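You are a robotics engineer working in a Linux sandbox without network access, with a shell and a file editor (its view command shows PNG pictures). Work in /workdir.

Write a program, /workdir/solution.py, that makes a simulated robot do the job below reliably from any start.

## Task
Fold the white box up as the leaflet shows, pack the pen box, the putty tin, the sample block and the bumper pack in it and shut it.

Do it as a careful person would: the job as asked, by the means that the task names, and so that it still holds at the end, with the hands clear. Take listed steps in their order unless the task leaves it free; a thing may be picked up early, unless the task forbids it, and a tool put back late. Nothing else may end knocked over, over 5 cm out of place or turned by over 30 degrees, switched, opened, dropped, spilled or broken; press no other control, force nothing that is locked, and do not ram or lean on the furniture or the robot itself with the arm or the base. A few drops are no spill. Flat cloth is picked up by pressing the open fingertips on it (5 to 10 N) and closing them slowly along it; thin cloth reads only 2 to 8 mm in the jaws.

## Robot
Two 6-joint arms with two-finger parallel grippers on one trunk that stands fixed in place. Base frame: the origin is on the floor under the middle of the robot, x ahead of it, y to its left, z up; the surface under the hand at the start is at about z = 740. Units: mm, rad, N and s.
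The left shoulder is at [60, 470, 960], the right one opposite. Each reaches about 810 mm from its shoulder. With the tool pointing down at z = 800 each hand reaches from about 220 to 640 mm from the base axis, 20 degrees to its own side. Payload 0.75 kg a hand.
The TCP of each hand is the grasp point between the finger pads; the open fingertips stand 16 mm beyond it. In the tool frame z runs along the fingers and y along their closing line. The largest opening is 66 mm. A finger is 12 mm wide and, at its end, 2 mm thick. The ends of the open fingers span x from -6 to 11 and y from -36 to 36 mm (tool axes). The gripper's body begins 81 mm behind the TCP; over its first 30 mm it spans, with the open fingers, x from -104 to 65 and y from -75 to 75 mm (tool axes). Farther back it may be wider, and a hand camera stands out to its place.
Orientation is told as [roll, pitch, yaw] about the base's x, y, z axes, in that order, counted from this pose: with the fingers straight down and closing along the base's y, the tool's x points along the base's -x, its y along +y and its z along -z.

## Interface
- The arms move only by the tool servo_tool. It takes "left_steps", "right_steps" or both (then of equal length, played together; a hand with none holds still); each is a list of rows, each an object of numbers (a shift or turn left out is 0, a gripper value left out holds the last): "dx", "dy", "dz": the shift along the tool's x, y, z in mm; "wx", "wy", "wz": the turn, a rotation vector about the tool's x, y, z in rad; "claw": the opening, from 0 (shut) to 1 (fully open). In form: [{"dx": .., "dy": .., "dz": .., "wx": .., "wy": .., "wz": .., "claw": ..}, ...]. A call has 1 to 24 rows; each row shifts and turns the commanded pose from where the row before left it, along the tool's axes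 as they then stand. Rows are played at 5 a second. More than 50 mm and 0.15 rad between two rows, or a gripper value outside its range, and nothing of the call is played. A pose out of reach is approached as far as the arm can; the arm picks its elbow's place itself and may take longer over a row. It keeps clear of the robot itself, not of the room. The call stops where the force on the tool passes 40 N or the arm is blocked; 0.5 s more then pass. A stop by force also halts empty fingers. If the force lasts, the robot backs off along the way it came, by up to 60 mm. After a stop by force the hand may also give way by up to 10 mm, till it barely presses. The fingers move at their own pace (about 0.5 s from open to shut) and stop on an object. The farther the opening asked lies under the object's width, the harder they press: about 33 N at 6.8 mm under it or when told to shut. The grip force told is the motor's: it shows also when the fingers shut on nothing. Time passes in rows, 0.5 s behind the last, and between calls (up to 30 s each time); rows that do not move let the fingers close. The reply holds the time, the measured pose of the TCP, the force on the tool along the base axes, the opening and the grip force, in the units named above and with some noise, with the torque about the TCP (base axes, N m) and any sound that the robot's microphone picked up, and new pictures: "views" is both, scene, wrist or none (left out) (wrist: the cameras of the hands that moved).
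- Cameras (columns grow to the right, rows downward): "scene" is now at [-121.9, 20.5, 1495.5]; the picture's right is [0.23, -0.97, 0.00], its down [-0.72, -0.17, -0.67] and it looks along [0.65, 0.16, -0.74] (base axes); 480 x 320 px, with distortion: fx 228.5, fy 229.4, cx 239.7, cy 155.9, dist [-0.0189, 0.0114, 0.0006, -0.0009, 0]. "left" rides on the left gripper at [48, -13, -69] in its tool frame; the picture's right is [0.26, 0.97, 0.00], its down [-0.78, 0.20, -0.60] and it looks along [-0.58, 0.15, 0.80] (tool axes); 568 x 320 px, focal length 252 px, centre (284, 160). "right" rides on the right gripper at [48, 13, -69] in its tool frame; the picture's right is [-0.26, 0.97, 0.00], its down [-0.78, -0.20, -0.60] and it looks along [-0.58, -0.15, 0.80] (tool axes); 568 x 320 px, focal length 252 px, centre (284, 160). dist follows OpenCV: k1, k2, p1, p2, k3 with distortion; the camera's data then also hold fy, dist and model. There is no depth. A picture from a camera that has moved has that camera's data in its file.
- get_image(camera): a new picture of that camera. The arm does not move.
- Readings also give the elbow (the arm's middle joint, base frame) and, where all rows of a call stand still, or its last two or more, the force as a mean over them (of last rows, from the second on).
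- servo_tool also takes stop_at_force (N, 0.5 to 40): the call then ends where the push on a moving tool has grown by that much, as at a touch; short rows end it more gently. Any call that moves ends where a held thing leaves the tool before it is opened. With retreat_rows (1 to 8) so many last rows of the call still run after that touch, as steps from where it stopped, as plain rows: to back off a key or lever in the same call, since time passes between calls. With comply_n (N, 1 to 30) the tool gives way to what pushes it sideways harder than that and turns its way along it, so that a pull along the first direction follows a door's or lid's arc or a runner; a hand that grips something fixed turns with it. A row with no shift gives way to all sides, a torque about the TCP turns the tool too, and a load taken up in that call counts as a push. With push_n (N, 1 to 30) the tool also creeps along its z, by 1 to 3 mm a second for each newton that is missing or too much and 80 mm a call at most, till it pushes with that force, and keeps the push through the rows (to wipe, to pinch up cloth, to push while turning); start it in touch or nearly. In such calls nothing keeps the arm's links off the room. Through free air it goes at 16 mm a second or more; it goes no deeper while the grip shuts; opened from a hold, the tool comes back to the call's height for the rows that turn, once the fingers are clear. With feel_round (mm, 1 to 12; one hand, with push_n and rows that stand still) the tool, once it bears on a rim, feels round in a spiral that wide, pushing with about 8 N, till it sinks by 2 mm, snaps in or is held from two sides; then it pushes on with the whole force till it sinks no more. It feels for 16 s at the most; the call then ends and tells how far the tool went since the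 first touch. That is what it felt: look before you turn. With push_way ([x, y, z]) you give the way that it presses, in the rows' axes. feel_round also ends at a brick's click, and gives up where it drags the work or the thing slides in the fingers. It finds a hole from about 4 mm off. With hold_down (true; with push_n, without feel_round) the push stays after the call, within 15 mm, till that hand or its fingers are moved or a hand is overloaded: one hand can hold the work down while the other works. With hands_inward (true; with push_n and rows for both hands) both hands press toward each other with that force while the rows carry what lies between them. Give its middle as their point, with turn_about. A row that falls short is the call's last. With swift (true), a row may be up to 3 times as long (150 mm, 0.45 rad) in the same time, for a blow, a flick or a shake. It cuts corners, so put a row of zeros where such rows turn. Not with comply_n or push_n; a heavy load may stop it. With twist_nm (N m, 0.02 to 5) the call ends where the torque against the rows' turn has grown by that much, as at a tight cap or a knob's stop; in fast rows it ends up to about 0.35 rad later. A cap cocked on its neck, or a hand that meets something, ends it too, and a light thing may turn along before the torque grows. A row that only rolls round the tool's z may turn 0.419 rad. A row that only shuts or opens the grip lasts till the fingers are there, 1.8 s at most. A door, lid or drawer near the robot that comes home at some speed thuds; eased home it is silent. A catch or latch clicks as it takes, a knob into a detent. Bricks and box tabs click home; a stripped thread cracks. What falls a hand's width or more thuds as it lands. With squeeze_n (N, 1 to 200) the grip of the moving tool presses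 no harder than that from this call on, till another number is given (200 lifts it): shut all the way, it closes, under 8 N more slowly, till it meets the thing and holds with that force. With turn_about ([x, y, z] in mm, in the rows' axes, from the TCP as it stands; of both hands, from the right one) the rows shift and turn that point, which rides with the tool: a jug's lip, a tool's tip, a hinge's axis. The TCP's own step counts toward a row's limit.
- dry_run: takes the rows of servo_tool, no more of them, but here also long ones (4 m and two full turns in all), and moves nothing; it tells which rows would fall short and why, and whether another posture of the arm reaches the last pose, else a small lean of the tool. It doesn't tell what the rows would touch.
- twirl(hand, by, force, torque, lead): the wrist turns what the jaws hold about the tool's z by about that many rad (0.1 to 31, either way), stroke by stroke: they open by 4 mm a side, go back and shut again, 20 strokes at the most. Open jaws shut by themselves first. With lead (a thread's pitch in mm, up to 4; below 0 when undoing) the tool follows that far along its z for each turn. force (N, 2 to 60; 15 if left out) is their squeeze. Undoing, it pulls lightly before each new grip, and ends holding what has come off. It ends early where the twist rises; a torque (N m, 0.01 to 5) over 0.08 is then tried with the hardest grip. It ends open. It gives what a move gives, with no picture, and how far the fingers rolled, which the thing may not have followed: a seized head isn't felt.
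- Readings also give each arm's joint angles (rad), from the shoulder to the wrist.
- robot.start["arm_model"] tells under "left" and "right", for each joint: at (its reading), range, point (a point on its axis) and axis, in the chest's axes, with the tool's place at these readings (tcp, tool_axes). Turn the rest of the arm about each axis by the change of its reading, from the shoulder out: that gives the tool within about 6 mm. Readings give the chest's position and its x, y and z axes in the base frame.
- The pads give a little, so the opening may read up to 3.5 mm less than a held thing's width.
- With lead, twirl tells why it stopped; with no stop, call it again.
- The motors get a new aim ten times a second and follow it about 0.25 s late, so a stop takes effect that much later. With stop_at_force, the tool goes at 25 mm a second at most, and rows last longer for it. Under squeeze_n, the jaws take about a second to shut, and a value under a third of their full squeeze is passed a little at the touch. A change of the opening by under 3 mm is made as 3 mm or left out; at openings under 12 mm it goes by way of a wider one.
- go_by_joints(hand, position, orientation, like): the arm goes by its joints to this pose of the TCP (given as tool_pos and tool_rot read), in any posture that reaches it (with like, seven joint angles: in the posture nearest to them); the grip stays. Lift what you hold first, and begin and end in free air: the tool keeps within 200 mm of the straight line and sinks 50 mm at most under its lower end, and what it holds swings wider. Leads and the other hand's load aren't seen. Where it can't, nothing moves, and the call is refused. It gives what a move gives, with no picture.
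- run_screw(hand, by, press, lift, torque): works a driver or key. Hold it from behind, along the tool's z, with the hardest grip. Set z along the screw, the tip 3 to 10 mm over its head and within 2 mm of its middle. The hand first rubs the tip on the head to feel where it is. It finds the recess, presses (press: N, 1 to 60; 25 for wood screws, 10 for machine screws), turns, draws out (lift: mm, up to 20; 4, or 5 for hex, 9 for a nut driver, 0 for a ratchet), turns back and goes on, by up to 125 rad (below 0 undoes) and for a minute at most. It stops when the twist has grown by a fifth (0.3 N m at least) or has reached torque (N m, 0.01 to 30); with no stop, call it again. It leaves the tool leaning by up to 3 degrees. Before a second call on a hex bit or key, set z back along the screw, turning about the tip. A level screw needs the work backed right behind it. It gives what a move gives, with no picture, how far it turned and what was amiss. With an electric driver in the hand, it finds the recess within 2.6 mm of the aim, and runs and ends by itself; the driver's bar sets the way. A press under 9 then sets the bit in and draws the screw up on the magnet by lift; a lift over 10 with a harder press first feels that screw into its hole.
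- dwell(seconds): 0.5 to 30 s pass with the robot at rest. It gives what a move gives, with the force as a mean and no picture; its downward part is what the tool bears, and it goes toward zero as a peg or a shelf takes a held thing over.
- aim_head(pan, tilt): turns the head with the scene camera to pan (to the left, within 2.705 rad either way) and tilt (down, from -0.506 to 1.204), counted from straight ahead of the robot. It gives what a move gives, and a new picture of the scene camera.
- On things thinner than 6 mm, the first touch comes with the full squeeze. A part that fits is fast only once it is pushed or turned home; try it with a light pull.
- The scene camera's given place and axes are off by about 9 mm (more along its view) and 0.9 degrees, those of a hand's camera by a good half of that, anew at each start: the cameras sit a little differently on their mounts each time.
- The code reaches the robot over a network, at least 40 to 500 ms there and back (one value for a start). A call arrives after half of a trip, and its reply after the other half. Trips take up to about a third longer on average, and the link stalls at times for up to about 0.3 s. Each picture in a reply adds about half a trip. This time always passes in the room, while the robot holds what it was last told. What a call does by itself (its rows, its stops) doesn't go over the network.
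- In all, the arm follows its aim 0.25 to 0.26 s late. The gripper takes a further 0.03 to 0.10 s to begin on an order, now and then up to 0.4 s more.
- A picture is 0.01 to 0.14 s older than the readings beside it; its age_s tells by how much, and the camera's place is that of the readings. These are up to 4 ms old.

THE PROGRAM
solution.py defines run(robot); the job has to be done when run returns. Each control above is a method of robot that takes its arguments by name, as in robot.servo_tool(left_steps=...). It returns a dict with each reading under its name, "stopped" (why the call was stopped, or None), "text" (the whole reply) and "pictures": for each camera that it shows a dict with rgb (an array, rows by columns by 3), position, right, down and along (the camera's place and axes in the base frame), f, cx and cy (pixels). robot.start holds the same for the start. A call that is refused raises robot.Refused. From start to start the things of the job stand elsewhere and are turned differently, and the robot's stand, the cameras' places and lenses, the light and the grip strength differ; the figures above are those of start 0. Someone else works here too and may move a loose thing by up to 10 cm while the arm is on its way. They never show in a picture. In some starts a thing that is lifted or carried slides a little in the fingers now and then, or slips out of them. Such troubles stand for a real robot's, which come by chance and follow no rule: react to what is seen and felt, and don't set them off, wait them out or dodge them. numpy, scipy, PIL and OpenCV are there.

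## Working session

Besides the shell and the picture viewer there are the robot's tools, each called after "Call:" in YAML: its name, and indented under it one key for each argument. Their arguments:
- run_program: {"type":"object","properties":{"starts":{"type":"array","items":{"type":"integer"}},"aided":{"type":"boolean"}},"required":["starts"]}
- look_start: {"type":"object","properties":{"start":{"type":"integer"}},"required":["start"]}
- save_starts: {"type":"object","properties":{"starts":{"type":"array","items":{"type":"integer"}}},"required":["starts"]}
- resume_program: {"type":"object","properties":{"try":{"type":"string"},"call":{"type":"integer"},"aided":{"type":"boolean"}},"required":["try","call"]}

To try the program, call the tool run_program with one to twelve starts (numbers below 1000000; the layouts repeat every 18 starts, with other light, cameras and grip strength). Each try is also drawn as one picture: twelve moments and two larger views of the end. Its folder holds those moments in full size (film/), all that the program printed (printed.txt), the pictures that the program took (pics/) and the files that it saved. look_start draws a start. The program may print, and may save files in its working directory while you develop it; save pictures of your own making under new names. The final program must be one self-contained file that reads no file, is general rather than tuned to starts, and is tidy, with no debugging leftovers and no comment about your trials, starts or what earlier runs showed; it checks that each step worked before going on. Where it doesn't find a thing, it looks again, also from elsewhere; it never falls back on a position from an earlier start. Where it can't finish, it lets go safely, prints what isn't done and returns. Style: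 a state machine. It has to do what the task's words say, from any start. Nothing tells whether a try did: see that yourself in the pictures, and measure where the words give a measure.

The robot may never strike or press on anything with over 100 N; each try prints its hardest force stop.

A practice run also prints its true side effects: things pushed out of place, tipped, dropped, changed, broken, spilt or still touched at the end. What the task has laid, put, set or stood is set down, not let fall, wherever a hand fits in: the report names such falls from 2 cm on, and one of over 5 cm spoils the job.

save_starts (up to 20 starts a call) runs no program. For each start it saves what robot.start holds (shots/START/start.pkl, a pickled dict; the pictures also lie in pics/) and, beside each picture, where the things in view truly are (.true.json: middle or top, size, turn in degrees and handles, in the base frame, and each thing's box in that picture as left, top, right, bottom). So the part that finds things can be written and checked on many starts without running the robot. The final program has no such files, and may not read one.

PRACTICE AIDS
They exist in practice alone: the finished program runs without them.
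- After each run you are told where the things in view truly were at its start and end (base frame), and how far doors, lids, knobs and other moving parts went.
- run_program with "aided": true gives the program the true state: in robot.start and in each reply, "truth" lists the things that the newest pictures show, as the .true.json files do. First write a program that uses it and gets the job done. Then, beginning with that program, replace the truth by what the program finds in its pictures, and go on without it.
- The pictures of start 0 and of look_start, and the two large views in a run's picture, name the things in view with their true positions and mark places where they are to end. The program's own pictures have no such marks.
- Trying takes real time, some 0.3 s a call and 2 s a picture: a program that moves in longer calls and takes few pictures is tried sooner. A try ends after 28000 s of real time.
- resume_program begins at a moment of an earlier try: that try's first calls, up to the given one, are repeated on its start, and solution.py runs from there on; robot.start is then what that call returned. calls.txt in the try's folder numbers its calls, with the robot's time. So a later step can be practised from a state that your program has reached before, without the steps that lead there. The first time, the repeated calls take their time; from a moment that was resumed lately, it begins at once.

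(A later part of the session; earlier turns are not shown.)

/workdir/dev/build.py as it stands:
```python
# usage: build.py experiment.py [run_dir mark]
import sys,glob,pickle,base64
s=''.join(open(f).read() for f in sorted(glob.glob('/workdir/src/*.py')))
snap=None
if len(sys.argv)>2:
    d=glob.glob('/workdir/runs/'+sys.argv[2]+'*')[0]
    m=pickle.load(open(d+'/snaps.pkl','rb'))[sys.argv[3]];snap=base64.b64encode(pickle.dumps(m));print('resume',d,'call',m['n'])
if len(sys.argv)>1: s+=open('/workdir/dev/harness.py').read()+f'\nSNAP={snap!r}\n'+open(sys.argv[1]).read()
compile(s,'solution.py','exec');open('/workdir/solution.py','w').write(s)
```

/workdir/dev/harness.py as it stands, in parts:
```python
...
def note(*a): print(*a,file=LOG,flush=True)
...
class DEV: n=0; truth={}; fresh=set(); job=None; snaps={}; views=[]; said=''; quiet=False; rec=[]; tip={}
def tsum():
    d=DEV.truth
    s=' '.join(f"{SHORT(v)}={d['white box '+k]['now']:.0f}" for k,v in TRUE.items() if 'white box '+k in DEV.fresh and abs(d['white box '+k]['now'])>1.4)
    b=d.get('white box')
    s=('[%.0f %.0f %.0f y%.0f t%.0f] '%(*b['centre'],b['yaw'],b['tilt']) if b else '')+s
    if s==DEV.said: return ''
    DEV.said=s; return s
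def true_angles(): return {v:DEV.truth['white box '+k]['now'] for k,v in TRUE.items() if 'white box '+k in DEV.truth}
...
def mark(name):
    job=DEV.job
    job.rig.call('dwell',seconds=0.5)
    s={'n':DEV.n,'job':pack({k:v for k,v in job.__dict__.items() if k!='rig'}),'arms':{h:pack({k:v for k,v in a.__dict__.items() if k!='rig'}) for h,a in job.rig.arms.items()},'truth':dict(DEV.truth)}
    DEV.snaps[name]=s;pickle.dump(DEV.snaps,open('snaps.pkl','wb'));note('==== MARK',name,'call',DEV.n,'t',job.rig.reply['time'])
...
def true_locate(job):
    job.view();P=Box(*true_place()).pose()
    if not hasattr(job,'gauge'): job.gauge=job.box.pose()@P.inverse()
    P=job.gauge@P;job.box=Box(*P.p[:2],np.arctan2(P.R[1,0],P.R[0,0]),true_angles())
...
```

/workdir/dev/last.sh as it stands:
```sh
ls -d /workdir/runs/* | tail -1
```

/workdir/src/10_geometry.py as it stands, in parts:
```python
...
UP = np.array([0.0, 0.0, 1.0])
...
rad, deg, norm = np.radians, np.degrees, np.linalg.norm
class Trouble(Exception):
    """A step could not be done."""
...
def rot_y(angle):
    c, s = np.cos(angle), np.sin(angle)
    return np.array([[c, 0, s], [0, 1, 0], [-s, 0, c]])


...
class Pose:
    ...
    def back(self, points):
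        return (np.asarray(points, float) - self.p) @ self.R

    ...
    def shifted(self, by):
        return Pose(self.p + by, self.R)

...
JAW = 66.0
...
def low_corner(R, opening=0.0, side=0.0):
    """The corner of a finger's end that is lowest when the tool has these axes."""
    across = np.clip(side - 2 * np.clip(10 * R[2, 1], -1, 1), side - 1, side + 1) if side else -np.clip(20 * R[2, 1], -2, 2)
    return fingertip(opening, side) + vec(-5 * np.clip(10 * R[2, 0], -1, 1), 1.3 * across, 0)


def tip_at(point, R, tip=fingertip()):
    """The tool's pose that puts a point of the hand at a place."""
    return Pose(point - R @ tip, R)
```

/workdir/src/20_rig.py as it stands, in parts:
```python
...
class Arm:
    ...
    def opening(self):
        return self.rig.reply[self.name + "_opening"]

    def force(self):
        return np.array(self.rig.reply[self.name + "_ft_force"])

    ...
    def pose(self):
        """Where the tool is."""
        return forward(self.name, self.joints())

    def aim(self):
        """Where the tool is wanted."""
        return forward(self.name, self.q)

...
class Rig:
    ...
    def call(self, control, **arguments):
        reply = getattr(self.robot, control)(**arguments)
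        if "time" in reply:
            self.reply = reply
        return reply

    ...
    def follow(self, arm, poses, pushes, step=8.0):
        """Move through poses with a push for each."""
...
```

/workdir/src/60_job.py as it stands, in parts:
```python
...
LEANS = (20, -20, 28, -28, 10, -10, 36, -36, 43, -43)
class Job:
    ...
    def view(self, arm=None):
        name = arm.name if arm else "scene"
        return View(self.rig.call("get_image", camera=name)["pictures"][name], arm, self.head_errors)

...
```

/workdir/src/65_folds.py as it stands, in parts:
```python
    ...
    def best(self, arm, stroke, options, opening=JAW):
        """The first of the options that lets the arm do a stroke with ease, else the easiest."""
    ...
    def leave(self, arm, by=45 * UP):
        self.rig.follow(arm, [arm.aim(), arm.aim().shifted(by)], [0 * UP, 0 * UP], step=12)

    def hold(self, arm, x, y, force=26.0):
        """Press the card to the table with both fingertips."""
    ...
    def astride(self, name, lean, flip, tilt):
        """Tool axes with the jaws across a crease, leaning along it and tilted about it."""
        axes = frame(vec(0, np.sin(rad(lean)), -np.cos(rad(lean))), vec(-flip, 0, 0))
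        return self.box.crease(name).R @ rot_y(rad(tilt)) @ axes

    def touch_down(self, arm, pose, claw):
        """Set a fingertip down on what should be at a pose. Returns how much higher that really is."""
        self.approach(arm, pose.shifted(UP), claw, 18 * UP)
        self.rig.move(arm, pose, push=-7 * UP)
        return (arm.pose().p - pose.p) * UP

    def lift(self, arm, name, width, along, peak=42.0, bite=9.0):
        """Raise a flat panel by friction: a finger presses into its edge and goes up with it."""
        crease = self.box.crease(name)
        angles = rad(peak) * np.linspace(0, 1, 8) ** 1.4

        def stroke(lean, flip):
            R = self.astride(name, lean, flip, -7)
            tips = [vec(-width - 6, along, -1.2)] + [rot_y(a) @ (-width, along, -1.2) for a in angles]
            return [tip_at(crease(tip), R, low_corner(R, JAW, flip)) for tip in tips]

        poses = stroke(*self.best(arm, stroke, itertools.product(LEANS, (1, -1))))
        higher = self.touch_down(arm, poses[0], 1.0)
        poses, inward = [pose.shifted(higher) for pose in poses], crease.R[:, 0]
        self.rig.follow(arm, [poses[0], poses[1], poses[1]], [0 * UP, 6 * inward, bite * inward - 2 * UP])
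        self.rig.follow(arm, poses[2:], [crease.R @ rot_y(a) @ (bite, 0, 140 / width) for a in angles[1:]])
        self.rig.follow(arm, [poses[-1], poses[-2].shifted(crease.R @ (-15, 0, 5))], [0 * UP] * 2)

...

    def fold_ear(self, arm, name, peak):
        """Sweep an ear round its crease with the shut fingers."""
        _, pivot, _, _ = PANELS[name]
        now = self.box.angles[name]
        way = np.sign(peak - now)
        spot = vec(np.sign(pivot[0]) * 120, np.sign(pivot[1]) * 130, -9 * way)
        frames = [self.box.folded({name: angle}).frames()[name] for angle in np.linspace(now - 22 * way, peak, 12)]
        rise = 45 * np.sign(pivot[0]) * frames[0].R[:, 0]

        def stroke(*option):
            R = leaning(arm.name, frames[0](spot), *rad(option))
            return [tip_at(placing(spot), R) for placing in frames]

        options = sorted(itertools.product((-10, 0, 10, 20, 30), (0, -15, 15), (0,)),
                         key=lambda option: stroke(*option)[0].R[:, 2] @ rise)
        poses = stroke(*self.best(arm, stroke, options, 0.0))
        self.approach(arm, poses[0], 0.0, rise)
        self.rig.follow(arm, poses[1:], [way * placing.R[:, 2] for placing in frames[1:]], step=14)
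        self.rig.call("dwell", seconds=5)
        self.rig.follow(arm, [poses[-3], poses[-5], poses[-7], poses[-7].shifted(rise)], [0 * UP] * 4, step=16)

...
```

Call:
resume_program:
  try: "029_start3"
  call: 65
  aided: true

```text
start 3: the program ran to its end; ended at 221 s after 49 calls; force stops 0; side effects: kit box is still touched; picture: runs/039_start3/film.png
truly, at the start (base frame, mm): white box middle [463.0, -21.0, 741.0], turned 3.0 degrees; pen box middle [423.0, 545.0, 750.0], turned 126.0 degrees; white box inside top [463.0, -20.0, 743.0], turned 3.0 degrees; putty tin middle [298.0, 387.0, 750.0], turned 30.0 degrees; sample block middle [692.0, -318.0, 749.0], turned 151.0 degrees; bumper pack middle [443.0, -331.0, 750.0], turned -142.0 degrees; white box left front ear middle [354.0, -150.0, 741.0], turned to -0.0 degrees (shut 90.0, open 0.0); white box left side middle [347.0, -28.0, 741.0], turned to 0.0 degrees (shut 90.0, open 0.0); white box front wall middle [470.0, -142.0, 741.0], turned to -0.0 degrees (shut 90.0, open 0.0); white box wall top middle [471.0, -170.0, 741.0], turned to -0.0 degrees (shut 90.0, open 0.0); white box inner wall middle [473.0, -198.0, 741.0], turned to 0.0 degrees (shut 90.0, open 0.0); white box left lid wing middle [343.0, 213.0, 741.0], turned to 0.0 degrees (shut 90.0, open 0.0); white box left back ear middle [340.0, 93.0, 741.0], turned to 0.0 degrees (shut 90.0, open 0.0); white box lid middle [449.0, 216.0, 741.0], turned to 0.0 degrees (shut 90.0, open 0.0); white box back wall middle [456.0, 100.0, 741.0], turned to -0.0 degrees (shut 90.0, open 0.0); white box right front ear middle [586.0, -137.0, 741.0], turned to -0.0 degrees (shut 90.0, open 0.0)
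truly, at the end (base frame, mm): white box middle [418.0, -49.0, 741.0], turned 1.0 degrees; pen box middle [423.0, 545.0, 750.0], turned 126.0 degrees; white box inside top [418.0, -47.0, 743.0], turned 1.0 degrees; putty tin middle [298.0, 387.0, 750.0], turned 30.0 degrees; sample block middle [692.0, -318.0, 749.0], turned 151.0 degrees; bumper pack middle [443.0, -331.0, 750.0], turned -142.0 degrees; white box right side middle [533.0, -48.0, 745.0], turned to 8.0 degrees (shut 90.0, open 0.0); white box left side middle [301.0, -50.0, 742.0], turned to 0.0 degrees (shut 90.0, open 0.0); white box right front ear middle [534.0, -170.0, 745.0], turned to 0.0 degrees (shut 90.0, open 0.0); white box front wall middle [419.0, -170.0, 742.0], turned to 0.0 degrees (shut 90.0, open 0.0); white box back wall middle [416.0, 73.0, 741.0], turned to 0.0 degrees (shut 90.0, open 0.0); white box left front ear middle [303.0, -172.0, 742.0], turned to 0.0 degrees (shut 90.0, open 0.0); white box left back ear middle [300.0, 71.0, 742.0], turned to 0.0 degrees (shut 90.0, open 0.0); white box wall top middle [419.0, -198.0, 742.0], turned to -0.0 degrees (shut 90.0, open 0.0); white box right back ear middle [532.0, 73.0, 745.0], turned to 0.0 degrees (shut 90.0, open 0.0); white box inner wall middle [419.0, -225.0, 742.0], turned to -0.0 degrees (shut 90.0, open 0.0)
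truly, parts that move: white box left front ear turns from 90 (shut) to 0 (open) degrees: -0 at the start, -0 to -0 on the way, 0 at the end; white box left side turns from 90 (shut) to 0 (open) degrees: 0 at the start, 0 to 0 on the way, 0 at the end; white box front wall turns from 90 (shut) to 0 (open) degrees: -0 at the start, -0 to -0 on the way, 0 at the end; white box wall top turns from 90 (shut) to 0 (open) degrees: -0 at the start, -0 to -0 on the way, -0 at the end; white box inner wall turns from 90 (shut) to 0 (open) degrees: 0 at the start, 0 to 0 on the way, -0 at the end; white box left lid wing turns from 90 (shut) to 0 (open) degrees: 0 at the start, 0 to 0 on the way, 0 at the end; white box left back ear turns from 90 (shut) to 0 (open) degrees: 0 at the start, 0 to 0 on the way, 0 at the end; white box lid turns from 90 (shut) to 0 (open) degrees: 0 at the start, 0 to 0 on the way, -0 at the end
```

```bash
cd /workdir && cat $(dev/last.sh)/log.txt
```

```text
best left 1.0 (20, 30)
-- side+ 25 -28 1 -7 8
down out [-56.6  24.1  -1.1] rel [-56.6  -1.1] F [-4. -2. 11.] o 65.8 ang 0.0 [422.0, -47.0]
in out [-51.8  24.   -1.1] rel [-51.8  -1.1] F [-11.  -1.   7.] o 66.0 ang -0.0 [422.0, -47.0]
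0 out [-52.   23.9   1.2] rel [-52.   -1.1] F [-13.  -2.  -4.] o 66.0 ang 2.6 [421.0, -47.0]
2 out [-51.7  24.2   2. ] rel [-51.8  -1.4] F [-11.  -1.  -4.] o 66.0 ang 3.8 [421.0, -47.0]
4 out [-51.2  24.8   4.1] rel [-51.3  -1.7] F [-17.  -5.  -4.] o 66.0 ang 6.5 [421.0, -47.0]
7 out [-50.6  24.9   6.8] rel [-51.1  -1.7] F [-17.  -5.  -3.] o 66.0 ang 9.6 [421.0, -47.0]
10 out [-50.7  25.    8.4] rel [-51.3  -1. ] F [-15.  -4.  -3.] o 66.0 ang 10.5 [421.0, -48.0]
14 out [-49.2  25.7   9.7] rel [-50.1  -1.1] F [-17.  -5.  -5.] o 66.0 ang 12.4 [420.0, -48.0]
18 out [-48.3  26.6  11.8] rel [-49.7  -1. ] F [-17.  -5.  -4.] o 66.0 ang 14.9 [419.0, -48.0]
24 out [-22.5   5.6  13.1] rel [-22.6  13. ] F [-6. -5. -1.] o 66.0 ang 0.3 [419.0, -48.0]
end out [-56.5  25.2  30.7] rel [-56.7  30.4] F [7. 4. 1.] o 66.0 ang 0.3 [419.0, -48.0]
-- side+ 25 -28 1 -5 4
down out [-55.9  24.8  -1.9] rel [-55.9  -2.2] F [-3. -1. 12.] o 65.6 ang 0.3 [419.0, -48.0]
in out [-52.5  23.3  -0.2] rel [-52.5  -0.5] F [-9. -4.  5.] o 66.0 ang 0.3 [419.0, -48.0]
0 out [-52.1  24.6  -0.3] rel [-52.  -2.] F [-7. -2. -3.] o 66.0 ang 1.9 [419.0, -48.0]
2 out [-51.8  24.3   2. ] rel [-51.8  -1.8] F [-8. -2. -2.] o 66.0 ang 4.2 [419.0, -48.0]
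4 out [-52.3  24.1   3.9] rel [-52.4  -1.2] F [-11.  -4.  -4.] o 66.0 ang 5.6 [419.0, -48.0]
7 out [-51.6  24.4   5.7] rel [-51.8  -1.6] F [-12.  -5.  -5.] o 66.0 ang 8.1 [419.0, -48.0]
10 out [-50.8  23.8   7.9] rel [-51.4  -1.8] F [-14.  -6.  -4.] o 66.0 ang 10.9 [419.0, -48.0]
14 out [-50.7  24.6  11.2] rel [-51.8  -2.1] F [-14.  -7.  -6.] o 66.0 ang 14.8 [419.0, -48.0]
18 out [-49.2  24.7  14. ] rel [-51.1  -2. ] F [-14.  -5.  -6.] o 66.0 ang 18.1 [418.0, -48.0]
24 out [-47.9  25.1  17.3] rel [-50.9  -1.7] F [-15.  -5.  -7.] o 66.0 ang 21.7 [418.0, -49.0]
end out [-56.   25.3  29.8] rel [-58.4  24.8] F [6. 3. 1.] o 66.0 ang 5.0 [418.0, -49.0]
-- side+ 25 -28 -1 -7 6
down out [-56.1  25.5  -1.4] rel [-55.8  -6.3] F [-2. -1. 11.] o 65.3 ang 5.0 [418.0, -49.0]
in out [-51.1  23.4  -1.7] rel [-50.9  -5.1] F [-15.  -5.   7.] o 66.0 ang 3.8 [418.0, -49.0]
0 out [-51.7  24.    1.8] rel [-51.4  -5.2] F [-6.  2. -1.] o 66.0 ang 7.7 [418.0, -49.0]
2 out [-51.3  23.9   2.3] rel [-51.1  -5.5] F [-8.  0. -3.] o 66.0 ang 8.7 [418.0, -49.0]
4 out [-51.6  24.4   3.9] rel [-51.4  -5.5] F [-8. -1. -2.] o 66.0 ang 10.5 [418.0, -49.0]
7 out [-50.3  23.9   5.9] rel [-50.3  -6. ] F [-15.  -5.  -5.] o 66.0 ang 13.5 [418.0, -49.0]
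10 out [-50.2  23.8   9.1] rel [-50.7  -5.4] F [-14.  -5.  -3.] o 66.0 ang 16.4 [418.0, -49.0]
14 out [-49.6  24.2  11.1] rel [-50.5  -5.8] F [-15.  -5.  -4.] o 66.0 ang 19.2 [418.0, -49.0]
18 out [-48.2  23.7  14. ] rel [-49.9  -5.5] F [-16.  -5.  -4.] o 66.0 ang 22.5 [418.0, -49.0]
24 out [-47.2  24.3  16.4] rel [-49.6  -6.2] F [-15.  -4.  -4.] o 66.0 ang 26.3 [418.0, -49.0]
end out [-56.2  26.4  30.2] rel [-59.9  22.1] F [8. 4. 1.] o 66.0 ang 8.0 [418.0, -49.0]
```

```bash
cd /workdir
python3 - <<'E'
p='src/65_folds.py';s=open(p).read()
a=s.index("    def lift(");b=s.index("    def fold_ear")
s=s[:a]+'''    def fold_up(self, arm, name, width, along, peak, give=13.0):
        """Fold a flat panel up. A finger presses into its edge and lifts it, each time with a deeper hold."""
        rig, crease = self.rig, self.box.crease(name)
        inward = crease.R[:, 0]

        def stroke(lean, flip, start=0.0, end=peak):
            R = self.astride(name, lean, flip, -6)
            depth = min(width * np.sin(rad(start)), 14)
            tips = [rot_y(a) @ (-width, along, -1.2) + depth * rot_y(max(a, rad(79)))[:, 0] for a in arc(start, end)]
            return [tip_at(crease(tip), R, low_corner(R, JAW, flip)) for tip in [tips[0] - (7 + depth / 3, 0, 0)] + tips]

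        def arc(start, end):
            return rad(start + (end - start) * np.linspace(0, 1, 5 + int((end - start) / 14)) ** 1.3)

        def lift(poses, start, end):
            rig.follow(arm, poses[2:], [crease.R @ rot_y(a) @ (np.interp(deg(a), (40, 85), (4.2, 0)), 0,
                                                                np.interp(deg(a) - start, (0, 12, 90), (0, 135, 180)) / width)
                                        for a in arc(start, end)[1:]])

        option = self.best(arm, stroke, itertools.product(LEANS, (1, -1)))
        rest = max(self.box.angles[name], 0)
        higher = self.touch_down(arm, stroke(*option)[0], 1.0)
        for _ in range(6):
            end = give + (14 if rest < 4 else 42)
            poses = [pose.shifted(higher) for pose in stroke(*option, rest, end)]
            rig.follow(arm, [poses[0], poses[1], poses[1]], [0 * UP, 5 * inward, 4.5 * inward - 5 * UP])
            lift(poses, rest, end)
            reached = arm.pose().p - poses[-1].p
            if reached @ inward < 5:
                rest = 0.59 * (end + deg(reached[2] / width) - give)
            note('rest', rest)
            rig.follow(arm, [poses[-1], poses[0].shifted((poses[-1].p - poses[0].p) * UP / 2)], [0 * UP] * 2, step=12)
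            if rest > 17:
                break
        else:
            raise Trouble(f"the {name} doesn't come up")
        self.box.angles[name] = rest
        if peak > 60:
            poses = stroke(*option, rest, peak)
            rig.follow(arm, poses[:2], [0 * UP, 3 * inward])
            lift(poses, rest, peak)
            rig.call("dwell", seconds=7)
            rig.follow(arm, [poses[-3], poses[-5], poses[-5].shifted(crease.R @ (-8, 0, 30))], [0 * UP] * 3, step=12)

'''+s[b:]
open(p,'w').write(s)
E
cat > dev/e.py <<'E'
def experiment(job):
    rig,L,R=job.rig,job.left,job.right;job.front_arm,job.lid_arm=R,L
    DEV.quiet=True;job.hold(L,0,65);true_locate(job);DEV.quiet=False
    for n,s in (('side+',-1),('side-',1)):
        job.fold_up(R,n,49.5,-35*s,119);true_locate(job)
    mark('sides');DEV.quiet=True
    for n in ('front ear-','front ear+'):
        job.fold_ear(R,n,125);true_locate(job);note(tsum())
    mark('ears');DEV.quiet=False
    job.fold_up(R,'front',101,0,55,17);true_locate(job)
    mark('lifted')
E
python3 dev/build.py dev/e.py 029 placed
```

```text
resume /workdir/runs/029_start3 call 65
```

Call:
resume_program:
  try: "029_start3"
  call: 65
  aided: true

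```text
start 3: the program ran to its end; ended at 199 s after 25 calls; force stops 0; side effects: kit box is still touched; picture: runs/040_start3/film.png
truly, at the start (base frame, mm): white box middle [463.0, -21.0, 741.0], turned 3.0 degrees; pen box middle [423.0, 545.0, 750.0], turned 126.0 degrees; white box inside top [463.0, -20.0, 743.0], turned 3.0 degrees; putty tin middle [298.0, 387.0, 750.0], turned 30.0 degrees; sample block middle [692.0, -318.0, 749.0], turned 151.0 degrees; bumper pack middle [443.0, -331.0, 750.0], turned -142.0 degrees; white box left front ear middle [354.0, -150.0, 741.0], turned to -0.0 degrees (shut 90.0, open 0.0); white box left side middle [347.0, -28.0, 741.0], turned to 0.0 degrees (shut 90.0, open 0.0); white box front wall middle [470.0, -142.0, 741.0], turned to -0.0 degrees (shut 90.0, open 0.0); white box wall top middle [471.0, -170.0, 741.0], turned to -0.0 degrees (shut 90.0, open 0.0); white box inner wall middle [473.0, -198.0, 741.0], turned to 0.0 degrees (shut 90.0, open 0.0); white box left lid wing middle [343.0, 213.0, 741.0], turned to 0.0 degrees (shut 90.0, open 0.0); white box left back ear middle [340.0, 93.0, 741.0], turned to 0.0 degrees (shut 90.0, open 0.0); white box lid middle [449.0, 216.0, 741.0], turned to 0.0 degrees (shut 90.0, open 0.0); white box back wall middle [456.0, 100.0, 741.0], turned to -0.0 degrees (shut 90.0, open 0.0); white box right front ear middle [586.0, -137.0, 741.0], turned to -0.0 degrees (shut 90.0, open 0.0)
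truly, at the end (base frame, mm): white box middle [421.0, -47.0, 741.0], turned 1.0 degrees; pen box middle [423.0, 545.0, 750.0], turned 126.0 degrees; white box inside top [421.0, -45.0, 743.0], turned 1.0 degrees; putty tin middle [298.0, 387.0, 750.0], turned 30.0 degrees; sample block middle [692.0, -318.0, 749.0], turned 151.0 degrees; bumper pack middle [443.0, -331.0, 750.0], turned -142.0 degrees; white box right side middle [537.0, -44.0, 742.0], turned to 0.1 degrees (shut 90.0, open 0.0); white box back wall middle [418.0, 74.0, 741.0], turned to 0.0 degrees (shut 90.0, open 0.0); white box right front ear middle [540.0, -167.0, 742.0], turned to 0.0 degrees (shut 90.0, open 0.0); white box left back ear middle [302.0, 71.0, 742.0], turned to 0.0 degrees (shut 90.0, open 0.0); white box left side middle [305.0, -50.0, 742.0], turned to 0.0 degrees (shut 90.0, open 0.0); white box front wall middle [424.0, -168.0, 742.0], turned to 0.0 degrees (shut 90.0, open 0.0); white box wall top middle [424.0, -196.0, 742.0], turned to -0.0 degrees (shut 90.0, open 0.0); white box lid middle [415.0, 190.0, 741.0], turned to -0.0 degrees (shut 90.0, open 0.0); white box inner wall middle [425.0, -224.0, 742.0], turned to -0.0 degrees (shut 90.0, open 0.0); white box left lid wing middle [309.0, 191.0, 742.0], turned to 0.0 degrees (shut 90.0, open 0.0)
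truly, parts that move: white box left front ear turns from 90 (shut) to 0 (open) degrees: -0 at the start, -0 to -0 on the way, 0 at the end; white box left side turns from 90 (shut) to 0 (open) degrees: 0 at the start, 0 to 0 on the way, 0 at the end; white box front wall turns from 90 (shut) to 0 (open) degrees: -0 at the start, -0 to -0 on the way, 0 at the end; white box wall top turns from 90 (shut) to 0 (open) degrees: -0 at the start, -0 to -0 on the way, -0 at the end; white box inner wall turns from 90 (shut) to 0 (open) degrees: 0 at the start, 0 to 0 on the way, -0 at the end; white box left lid wing turns from 90 (shut) to 0 (open) degrees: 0 at the start, 0 to 0 on the way, 0 at the end; white box left back ear turns from 90 (shut) to 0 (open) degrees: 0 at the start, 0 to 0 on the way, 0 at the end; white box lid turns from 90 (shut) to 0 (open) degrees: 0 at the start, 0 to 0 on the way, -0 at the end
```

```bash
cd /workdir && cat $(dev/last.sh)/log.txt
```

```text
best left 1.0 (20, 30)
best right 1.0 (-28, 1)
70 R20 [111.6 -30.7 23.4] e[-1.3 -0.1 -0.5] F[-7 -4 1] o66.0 g0   [422 -47 741 y2 t0] 
71 R3 [113.2 -29.2 7.5] e[0.3 1.4 1.6] F[-5 -2 1] o66.0 g0   
72 R1 [112.5 -29.6 4.2] e[-0.3 1. -0.7] F[-1 0 9] o65.9 g0   
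73 R4 [108.5 -29.5 5. ] e[2.7 1.1 0.8] F[8 2 7] o66.0 g0   
74 R5 [ 86.7 -18. 24.4] e[-14.3 12.5 -2.4] F[ 6 3 -2] o66.0 g0   [421 -47 741 y1 t0] 
rest 0.0
75 R4 [111.9 -31.7 14.6] e[-0.9 -1.1 -0.8] F[-7 -4 2] o66.0 g0   
76 R5 [107.9 -30.9 4.8] e[ 2. -0.3 0.6] F[ 8 3 10] o66.0 g0   
77 R5 [ 85.7 -17.8 24.8] e[-15.2 12.8 -2. ] F[ 6 4 -2] o66.0 g0   
rest 0.0
78 R4 [112.1 -32.3 15.2] e[-0.7 -1.7 -0.3] F[-7 -3 1] o66.0 g0   
79 R5 [107. -30.8 4.3] e[ 1.2 -0.2 0.1] F[6 1 9] o66.0 g0   
80 R5 [ 85.6 -17.4 24.4] e[-15.4 13.2 -2.4] F[ 7 4 -2] o66.0 g0   
rest 0.0
81 R4 [112.9 -32.1 14.5] e[ 0.1 -1.5 -1. ] F[-8 -4 0] o66.0 g0   
82 R5 [107.5 -30.3 4.9] e[1.6 0.3 0.8] F[6 2 9] o66.0 g0   
83 R5 [ 85.3 -18.3 23.8] e[-15.7 12.2 -2.9] F[ 7 4 -2] o66.0 g0   
rest 0.0
84 R4 [112.3 -31.4 15.5] e[-0.5 -0.8 0.1] F[-7 -3 2] o66.0 g0   
85 R5 [107.1 -30.4 4.6] e[1.3 0.2 0.5] F[8 2 9] o66.0 g0   
86 R5 [ 85.8 -16.6 25.5] e[-15.2 14. -1.3] F[ 6 3 -3] o66.0 g0   
rest 0.0
87 R4 [112.5 -30.9 14.7] e[-0.4 -0.3 -0.8] F[-6 -5 2] o66.0 g0   
88 R5 [107.7 -30.4 4.5] e[1.8 0.2 0.3] F[8 3 8] o66.0 g0   
89 R5 [ 85.7 -17.7 24.6] e[-15.3 12.9 -2.1] F[ 7 4 -2] o66.0 g0   
rest 0.0
90 R4 [113. -30.7 15.3] e[ 0.2 -0.1 -0.2] F[-7 -5 1] o66.0 g0   
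Traceback (most recent call last):
  File "solution.py", line 1065, in run
    try: experiment(job)
         ~~~~~~~~~~^^^^^
  File "solution.py", line 1077, in experiment
    job.fold_up(R,n,49.5,-35*s,119);true_locate(job)
    ~~~~~~~~~~~^^^^^^^^^^^^^^^^^^^^
  File "solution.py", line 935, in fold_up
    raise Trouble(f"the {name} doesn't come up")
<run_path>.Trouble: the side+ doesn't come up
```

```bash
cd /workdir && cat > dev/e.py <<'E'
def study(job,arm,name,width,along,lean,flip,t0,variants):
    rig=job.rig;true_locate(job);crease=job.box.crease(name);inward=crease.R[:,0]
    note('--',name,along,lean,flip,t0)
    R = job.astride(name, lean, flip, t0);h=0*UP
    def pose(rise, gap=0.0):
        return tip_at(crease(rot_y(rad(rise)) @ (-width - gap, along, -1.2))+h, R, low_corner(R, JAW, flip))
    def tell():
        P=arm.pose();o=arm.opening();a=true_angles()[name];t=crease.back(P(low_corner(R,o,flip)))-(0,along,0)
        return f"{t} F{(arm.force()@crease.R).round().astype(int)} a={a}"
    h=job.touch_down(arm,pose(0,6),1.0);job.view(arm)
    for bite,down,legs in variants:
        rig.follow(arm,[pose(0,6),pose(0),pose(0)],[0*UP,5*inward,bite*inward-down*UP]);s=tell()
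        for leg in legs:
            rig.follow(arm,[pose(r) for r in leg],[crease.R@rot_y(rad(r))@(bite,0,min(r/4,2.8)) for r in leg],step=50);s+=' | '+tell()
        note(bite,down,[len(l) for l in legs],' '.join(s.split()))
        rig.follow(arm,[arm.aim(),pose(8,9)],[0*UP]*2)
    job.leave(arm)
def experiment(job):
    rig,L,R=job.rig,job.left,job.right;job.front_arm,job.lid_arm=R,L
    DEV.quiet=True;job.hold(L,0,65)
    V=[(b,5,legs) for b in (4,7) for legs in ([(4.5,11)],[(0,),(4.5,11)],[tuple(range(12))])]
    study(job,R,'side+',49.5,35,-28,1,-6,V)
    study(job,R,'side+',49.5,35,-28,-1,-6,V[:3])
    study(job,R,'side-',49.5,-35,10,-1,-6,V)
E
python3 dev/build.py dev/e.py 029 placed
```

```text
resume /workdir/runs/029_start3 call 65
```

Call:
resume_program:
  try: "029_start3"
  call: 65
  aided: true

```text
start 3: the program ran to its end; ended at 285 s after 73 calls; force stops 0; side effects: kit box is still touched; picture: runs/041_start3/film.png
truly, at the start (base frame, mm): white box middle [463.0, -21.0, 741.0], turned 3.0 degrees; pen box middle [423.0, 545.0, 750.0], turned 126.0 degrees; white box inside top [463.0, -20.0, 743.0], turned 3.0 degrees; putty tin middle [298.0, 387.0, 750.0], turned 30.0 degrees; sample block middle [692.0, -318.0, 749.0], turned 151.0 degrees; bumper pack middle [443.0, -331.0, 750.0], turned -142.0 degrees; white box left front ear middle [354.0, -150.0, 741.0], turned to -0.0 degrees (shut 90.0, open 0.0); white box left side middle [347.0, -28.0, 741.0], turned to 0.0 degrees (shut 90.0, open 0.0); white box front wall middle [470.0, -142.0, 741.0], turned to -0.0 degrees (shut 90.0, open 0.0); white box wall top middle [471.0, -170.0, 741.0], turned to -0.0 degrees (shut 90.0, open 0.0); white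 box inner wall middle [473.0, -198.0, 741.0], turned to 0.0 degrees (shut 90.0, open 0.0); white box left lid wing middle [343.0, 213.0, 741.0], turned to 0.0 degrees (shut 90.0, open 0.0); white box left back ear middle [340.0, 93.0, 741.0], turned to 0.0 degrees (shut 90.0, open 0.0); white box lid middle [449.0, 216.0, 741.0], turned to 0.0 degrees (shut 90.0, open 0.0); white box back wall middle [456.0, 100.0, 741.0], turned to -0.0 degrees (shut 90.0, open 0.0); white box right front ear middle [586.0, -137.0, 741.0], turned to -0.0 degrees (shut 90.0, open 0.0)
truly, at the end (base frame, mm): white box middle [422.0, -47.0, 741.0], turned 2.0 degrees; pen box middle [423.0, 545.0, 750.0], turned 126.0 degrees; white box inside top [422.0, -45.0, 743.0], turned 2.0 degrees; putty tin middle [298.0, 387.0, 750.0], turned 30.0 degrees; sample block middle [692.0, -318.0, 749.0], turned 151.0 degrees; bumper pack middle [443.0, -331.0, 750.0], turned -142.0 degrees; white box back wall middle [418.0, 74.0, 742.0], turned to 0.0 degrees (shut 90.0, open 0.0); white box left side middle [306.0, -51.0, 742.0], turned to 0.3 degrees (shut 90.0, open 0.0); white box left front ear middle [310.0, -173.0, 742.0], turned to 0.0 degrees (shut 90.0, open 0.0); white box left back ear middle [302.0, 70.0, 742.0], turned to 0.0 degrees (shut 90.0, open 0.0); white box right side middle [538.0, -43.0, 742.0], turned to 0.0 degrees (shut 90.0, open 0.0); white box front wall middle [426.0, -168.0, 742.0], turned to 0.0 degrees (shut 90.0, open 0.0); white box lid middle [414.0, 190.0, 742.0], turned to -0.0 degrees (shut 90.0, open 0.0); white box wall top middle [427.0, -196.0, 742.0], turned to -0.0 degrees (shut 90.0, open 0.0); white box inner wall middle [428.0, -223.0, 742.0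], turned to -0.0 degrees (shut 90.0, open 0.0); white box left lid wing middle [308.0, 190.0, 742.0], turned to 0.0 degrees (shut 90.0, open 0.0)
truly, parts that move: white box left front ear turns from 90 (shut) to 0 (open) degrees: -0 at the start, -0 to -0 on the way, 0 at the end; white box left side turns from 90 (shut) to 0 (open) degrees: 0 at the start, 0 to 7.8 on the way, 0.3 at the end; white box front wall turns from 90 (shut) to 0 (open) degrees: -0 at the start, -0 to -0 on the way, 0 at the end; white box wall top turns from 90 (shut) to 0 (open) degrees: -0 at the start, -0 to -0 on the way, -0 at the end; white box inner wall turns from 90 (shut) to 0 (open) degrees: 0 at the start, 0 to 0 on the way, -0 at the end; white box left lid wing turns from 90 (shut) to 0 (open) degrees: 0 at the start, 0 to 0 on the way, 0 at the end; white box left back ear turns from 90 (shut) to 0 (open) degrees: 0 at the start, 0 to 0 on the way, 0 at the end; white box lid turns from 90 (shut) to 0 (open) degrees: 0 at the start, 0 to 0 on the way, -0 at the end
```

```bash
cd /workdir && cat $(dev/last.sh)/log.txt
```

```text
best left 1.0 (20, 30)
-- side+ 35 -28 1 -6
4 5 [2] [-51.9 -0.2 -1.7] F[-9 -3 8] a=-0.0 | [-40.2 -8.9 8.3] F[-5 -3 -2] a=-0.0
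4 5 [1, 2] [-51.4 -0.2 -0.8] F[-7 -3 9] a=-0.0 | [-51.5 0.1 -0.4] F[-6 -1 -3] a=0.3 | [-40.9 -8.3 9.3] F[-6 -4 -2] a=-0.0
4 5 [12] [-51.5 1.6 -1.9] F[-7 -1 8] a=-0.0 | [-49.6 1.4 6.9] F[-11 -3 -6] a=8.8
7 5 [2] [-51.2 1.4 -1.2] F[-11 -1 10] a=0.0 | [-49.2 1.3 7.8] F[-15 -4 -5] a=10.2
7 5 [1, 2] [-50.9 0.4 -0.8] F[-9 0 8] a=0.0 | [-50.4 0.9 -0.4] F[-7 1 -2] a=0.0 | [-48.5 0.7 8.2] F[-16 -3 -4] a=10.9
7 5 [12] [-52. 0.9 -0.8] F[-11 -1 8] a=0.0 | [-48.7 0.3 6.4] F[-14 -3 -5] a=8.7
-- side+ 35 -28 -1 -6
4 5 [2] [-51.8 -1.2 -1.3] F[-9 -4 7] a=-0.0 | [-38.4 -10.6 7.1] F[-6 -4 -2] a=0.1
4 5 [1, 2] [-52.2 1.1 -1.1] F[-5 0 9] a=0.0 | [-51.2 1.7 -1.2] F[-2 1 -2] a=1.0 | [-42.6 -5.5 8.2] F[-6 -3 -3] a=-0.0
4 5 [12] [-51.9 0.8 -1.3] F[-6 0 8] a=0.0 | [-49.9 0.7 7.2] F[-12 -4 -5] a=9.1
-- side- -35 10 -1 -6
4 5 [2] [-50.1 1.8 -0.6] F[-4 0 8] a=0.0 | [-49.3 1.4 5.9] F[-5 2 -4] a=7.6
4 5 [1, 2] [-49.6 0.7 -0.7] F[-3 0 9] a=-0.0 | [-49.5 0.8 -0.2] F[-6 -3 -1] a=0.5 | [-49.2 1.1 6.5] F[-2 1 -3] a=2.5
4 5 [12] [-49.3 1.1 -1.2] F[-3 0 9] a=-0.0 | [-35.7 -1.4 10.6] F[ 0 0 -3] a=0.9
7 5 [2] [-48.7 1.3 -1. ] F[-6 1 9] a=0.4 | [-47.3 1.1 6. ] F[-8 1 -5] a=7.8
7 5 [1, 2] [-47.5 0.4 -0.9] F[-6 0 8] a=0.6 | [-47. 0. -1.] F[-8 -2 -2] a=0.6 | [-26. -4.8 12.1] F[ 0 0 -3] a=0.6
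7 5 [12] [-46.3 0.4 -1.1] F[-6 1 10] a=0.6 | [-26.3 -2.8 12.6] F[ 2 1 -2] a=0.3
```

```bash
cd /workdir && python3 - <<'E'
p='src/65_folds.py';s=open(p).read()
s=s.replace("def lift(poses, start, end):","def lift(poses, start, end, bite):").replace("(40, 85), (4.2, 0))","(35, 85), (bite, 0))")
s=s.replace("""        for _ in range(6):
            end = give + (14 if rest < 4 else 42)
            poses = [pose.shifted(higher) for pose in stroke(*option, rest, end)]
            rig.follow(arm, [poses[0], poses[1], poses[1]], [0 * UP, 5 * inward, 4.5 * inward - 5 * UP])
            lift(poses, rest, end)
            reached = arm.pose().p - poses[-1].p
""","""        for bite in (7, 6, 8, 5, 9) * 2:
            end = give + (16 if rest < 4 else 42)
            poses = [pose.shifted(higher) for pose in stroke(*option, rest, end)]
            rig.follow(arm, [poses[0], poses[1], poses[1]], [0 * UP, 7 * inward, 8 * inward - 3 * UP] if rest < 4 else [0 * UP, 3 * inward, 4 * inward])
            met = arm.pose().p - poses[1].p
            lift([pose.shifted(met) for pose in poses], rest, end, bite * (1 if rest < 4 and width < 60 else 0.7))
            reached = arm.pose().p - met - poses[-1].p
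""").replace("5 + int((end - start) / 14)) ** 1.3","7 + int((end - start) / 18)) ** 1.5").replace("lift(poses, rest, peak)","lift(poses, rest, peak, 4)")
open(p,'w').write(s)
E
cat > dev/e.py <<'E'
def experiment(job):
    rig,L,R=job.rig,job.left,job.right;job.front_arm,job.lid_arm=R,L
    DEV.quiet=True;job.hold(L,0,65);true_locate(job);DEV.quiet=False
    for n,s in (('side+',-1),('side-',1)):
        job.fold_up(R,n,49.5,-35*s,119);true_locate(job)
    mark('sides');DEV.quiet=True
    for n in ('front ear-','front ear+'):
        job.fold_ear(R,n,125);true_locate(job);note(tsum())
    mark('ears');DEV.quiet=False
    job.fold_up(R,'front',101,0,55,17);true_locate(job)
    mark('lifted')
E
python3 dev/build.py dev/e.py 029 placed
```

```text
resume /workdir/runs/029_start3 call 65
```

Call:
resume_program:
  try: "029_start3"
  call: 65
  aided: true

```text
start 3: the program ran to its end; ended at 225 s after 37 calls; force stops 0; side effects: kit box is still touched; picture: runs/042_start3/film.png
truly, at the start (base frame, mm): white box middle [463.0, -21.0, 741.0], turned 3.0 degrees; pen box middle [423.0, 545.0, 750.0], turned 126.0 degrees; white box inside top [463.0, -20.0, 743.0], turned 3.0 degrees; putty tin middle [298.0, 387.0, 750.0], turned 30.0 degrees; sample block middle [692.0, -318.0, 749.0], turned 151.0 degrees; bumper pack middle [443.0, -331.0, 750.0], turned -142.0 degrees; white box left front ear middle [354.0, -150.0, 741.0], turned to -0.0 degrees (shut 90.0, open 0.0); white box left side middle [347.0, -28.0, 741.0], turned to 0.0 degrees (shut 90.0, open 0.0); white box front wall middle [470.0, -142.0, 741.0], turned to -0.0 degrees (shut 90.0, open 0.0); white box wall top middle [471.0, -170.0, 741.0], turned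 to -0.0 degrees (shut 90.0, open 0.0); white box inner wall middle [473.0, -198.0, 741.0], turned to 0.0 degrees (shut 90.0, open 0.0); white box left lid wing middle [343.0, 213.0, 741.0], turned to 0.0 degrees (shut 90.0, open 0.0); white box left back ear middle [340.0, 93.0, 741.0], turned to 0.0 degrees (shut 90.0, open 0.0); white box lid middle [449.0, 216.0, 741.0], turned to 0.0 degrees (shut 90.0, open 0.0); white box back wall middle [456.0, 100.0, 741.0], turned to -0.0 degrees (shut 90.0, open 0.0); white box right front ear middle [586.0, -137.0, 741.0], turned to -0.0 degrees (shut 90.0, open 0.0)
truly, at the end (base frame, mm): white box middle [416.0, -48.0, 741.0], turned 0.0 degrees; pen box middle [423.0, 545.0, 750.0], turned 126.0 degrees; white box inside top [416.0, -47.0, 743.0], turned 0.0 degrees; putty tin middle [298.0, 387.0, 750.0], turned 30.0 degrees; sample block middle [692.0, -318.0, 749.0], turned 151.0 degrees; bumper pack middle [443.0, -331.0, 750.0], turned -142.0 degrees; white box right side middle [532.0, -49.0, 742.0], turned to 0.1 degrees (shut 90.0, open 0.0); white box back wall middle [416.0, 73.0, 742.0], turned to 0.0 degrees (shut 90.0, open 0.0); white box right front ear middle [531.0, -172.0, 742.0], turned to 0.0 degrees (shut 90.0, open 0.0); white box left back ear middle [301.0, 73.0, 742.0], turned to 0.0 degrees (shut 90.0, open 0.0); white box left side middle [300.0, -48.0, 742.0], turned to 0.0 degrees (shut 90.0, open 0.0); white box front wall middle [415.0, -170.0, 742.0], turned to 0.0 degrees (shut 90.0, open 0.0); white box wall top middle [415.0, -198.0, 742.0], turned to -0.0 degrees (shut 90.0, open 0.0); white box lid middle [417.0, 189.0, 742.0], turned to -0.0 degrees (shut 90.0, open 0.0);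 white box inner wall middle [415.0, -225.0, 742.0], turned to -0.0 degrees (shut 90.0, open 0.0); white box left lid wing middle [311.0, 193.0, 742.0], turned to 0.0 degrees (shut 90.0, open 0.0)
truly, parts that move: white box left front ear turns from 90 (shut) to 0 (open) degrees: -0 at the start, -0 to -0 on the way, 0 at the end; white box left side turns from 90 (shut) to 0 (open) degrees: 0 at the start, 0 to 0 on the way, 0 at the end; white box front wall turns from 90 (shut) to 0 (open) degrees: -0 at the start, -0 to -0 on the way, 0 at the end; white box wall top turns from 90 (shut) to 0 (open) degrees: -0 at the start, -0 to -0 on the way, -0 at the end; white box inner wall turns from 90 (shut) to 0 (open) degrees: 0 at the start, 0 to 0 on the way, -0 at the end; white box left lid wing turns from 90 (shut) to 0 (open) degrees: 0 at the start, 0 to 0 on the way, 0 at the end; white box left back ear turns from 90 (shut) to 0 (open) degrees: 0 at the start, 0 to 0 on the way, 0 at the end; white box lid turns from 90 (shut) to 0 (open) degrees: 0 at the start, 0 to 0 on the way, -0 at the end
```

```bash
cd /workdir && cat $(dev/last.sh)/log.txt | sed 's/ o66.0 g0//'
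```

```text
best left 1.0 (20, 30)
best right 1.0 (-28, 1)
70 R20 [111.6 -30.7 23.4] e[-1.3 -0.1 -0.5] F[-7 -4 1]   [422 -48 741 y2 t0] 
71 R3 [112.7 -29.3 7.5] e[-0.1 1.3 1.6] F[-5 -2 1]   
72 R1 [112.5 -29.6 4.7] e[-0.3 1. -0.2] F[ 3 0 12] o65.2 g0   [422 -47 741 y2 t0] 
73 R4 [107.9 -29.5 4.6] e[ 2.1 1.1 -0.1] F[11 0 6]   
74 R7 [ 77.1 -10. 21.7] e[-25.1 19.6 -7. ] F[ 7 4 -2]   [420 -48 741 y1 t0] 
rest 0.0
75 R4 [111.8 -31.8 16. ] e[-1.1 -1.2 -0.7] F[-7 -3 1]   
76 R5 [107. -31.1 5.1] e[ 1.2 -0.6 0.5] F[ 5 -3 9]   
77 R7 [ 80.3 -14.7 23.8] e[-21.1 16.5 -5.5] F[ 7 4 -1]   
rest 0.0
78 R4 [111.9 -31.4 16.1] e[-1. -0.8 -0.6] F[-7 -3 2]   
79 R5 [106.4 -30.5 4.8] e[0.6 0.1 0.2] F[ 7 -2 10]   [420 -47 741 y1 t0] 
80 R7 [73. -9.4 21.1] e[-27.8 21.1 -7.9] F[ 6 4 -2]   [419 -48 741 y1 t0] 
rest 0.0
81 R5 [112.5 -31.2 16.5] e[-0.4 -0.6 -0.2] F[-7 -4 1]   
82 R5 [105.9 -30.3 4.9] e[0.1 0.2 0.2] F[9 1 8]   
83 R7 [ 81.5 -17.6 24.2] e[-18.8 12.8 -4.7] F[ 4 2 -2]   
rest 0.0
84 R4 [112. -31.2 15.2] e[-0.9 -0.6 -1.5] F[-7 -4 0]   
85 R5 [106.3 -30.9 3.9] e[ 0.5 -0.3 -0.7] F[ 8 -1 9]   
86 R7 [68.7 -7.6 18.5] e[-31.9 23.3 -9.5] F[ 5 5 -3]   [417 -48 741 y0 t0] 
rest 0.0
87 R5 [112. -30.4 16.1] e[-0.8 0.2 -0.6] F[-7 -5 2]   
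88 R5 [106.4 -30.6 4.7] e[0.6 0. 0.1] F[12 2 7]   
89 R7 [ 74.6 -11.7 21.4] e[-26.1 18.9 -7.4] F[ 5 4 -2]   
rest 0.0
90 R4 [112.8 -31.8 15.9] e[-0.1 -1.2 -0.8] F[-7 -5 1]   
91 R5 [105.9 -30.5 5.2] e[0.1 0.1 0.5] F[ 5 -3 9]   
92 R7 [ 77.9 -14.7 23.9] e[-22.4 15.8 -5.4] F[ 7 4 -3]   
rest 0.0
93 R4 [112. -31.3 16.4] e[-0.8 -0.7 -0.3] F[-6 -4 1]   
94 R5 [106.5 -30.6 4.7] e[0.6 0. 0.1] F[ 8 -2 9]   
95 R7 [ 72.5 -10. 20.8] e[-28.3 20.6 -8.1] F[ 6 4 -2]   
rest 0.0
96 R5 [112.1 -31.5 16.4] e[-0.8 -0.9 -0.3] F[-6 -3 2]   
97 R5 [105.9 -30.3 4.3] e[ 0.1 0.3 -0.3] F[ 7 -1 8]   
98 R7 [ 82.1 -17.2 24.2] e[-18.2 13.2 -4.2] F[ 8 4 -3]   
rest 0.0
99 R4 [111.4 -32.3 15.5] e[-1.5 -1.7 -1.2] F[-7 -4 1]   
100 R5 [105.4 -29.3 4.8] e[-0.5 1.3 0.1] F[11 1 8]   
101 R7 [68.3 -7.2 19.2] e[-31.5 22.2 -9.7] F[ 6 3 -3]   [416 -48 741 y0 t0] 
rest 0.0
102 R5 [111.5 -31.9 15.5] e[-1.4 -1.3 -1.3] F[-7 -3 2]   
Traceback (most recent call last):
  File "solution.py", line 1066, in run
    try: experiment(job)
         ~~~~~~~~~~^^^^^
  File "solution.py", line 1078, in experiment
    job.fold_up(R,n,49.5,-35*s,119);true_locate(job)
    ~~~~~~~~~~~^^^^^^^^^^^^^^^^^^^^
  File "solution.py", line 936, in fold_up
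    raise Trouble(f"the {name} doesn't come up")
<run_path>.Trouble: the side+ doesn't come up
```

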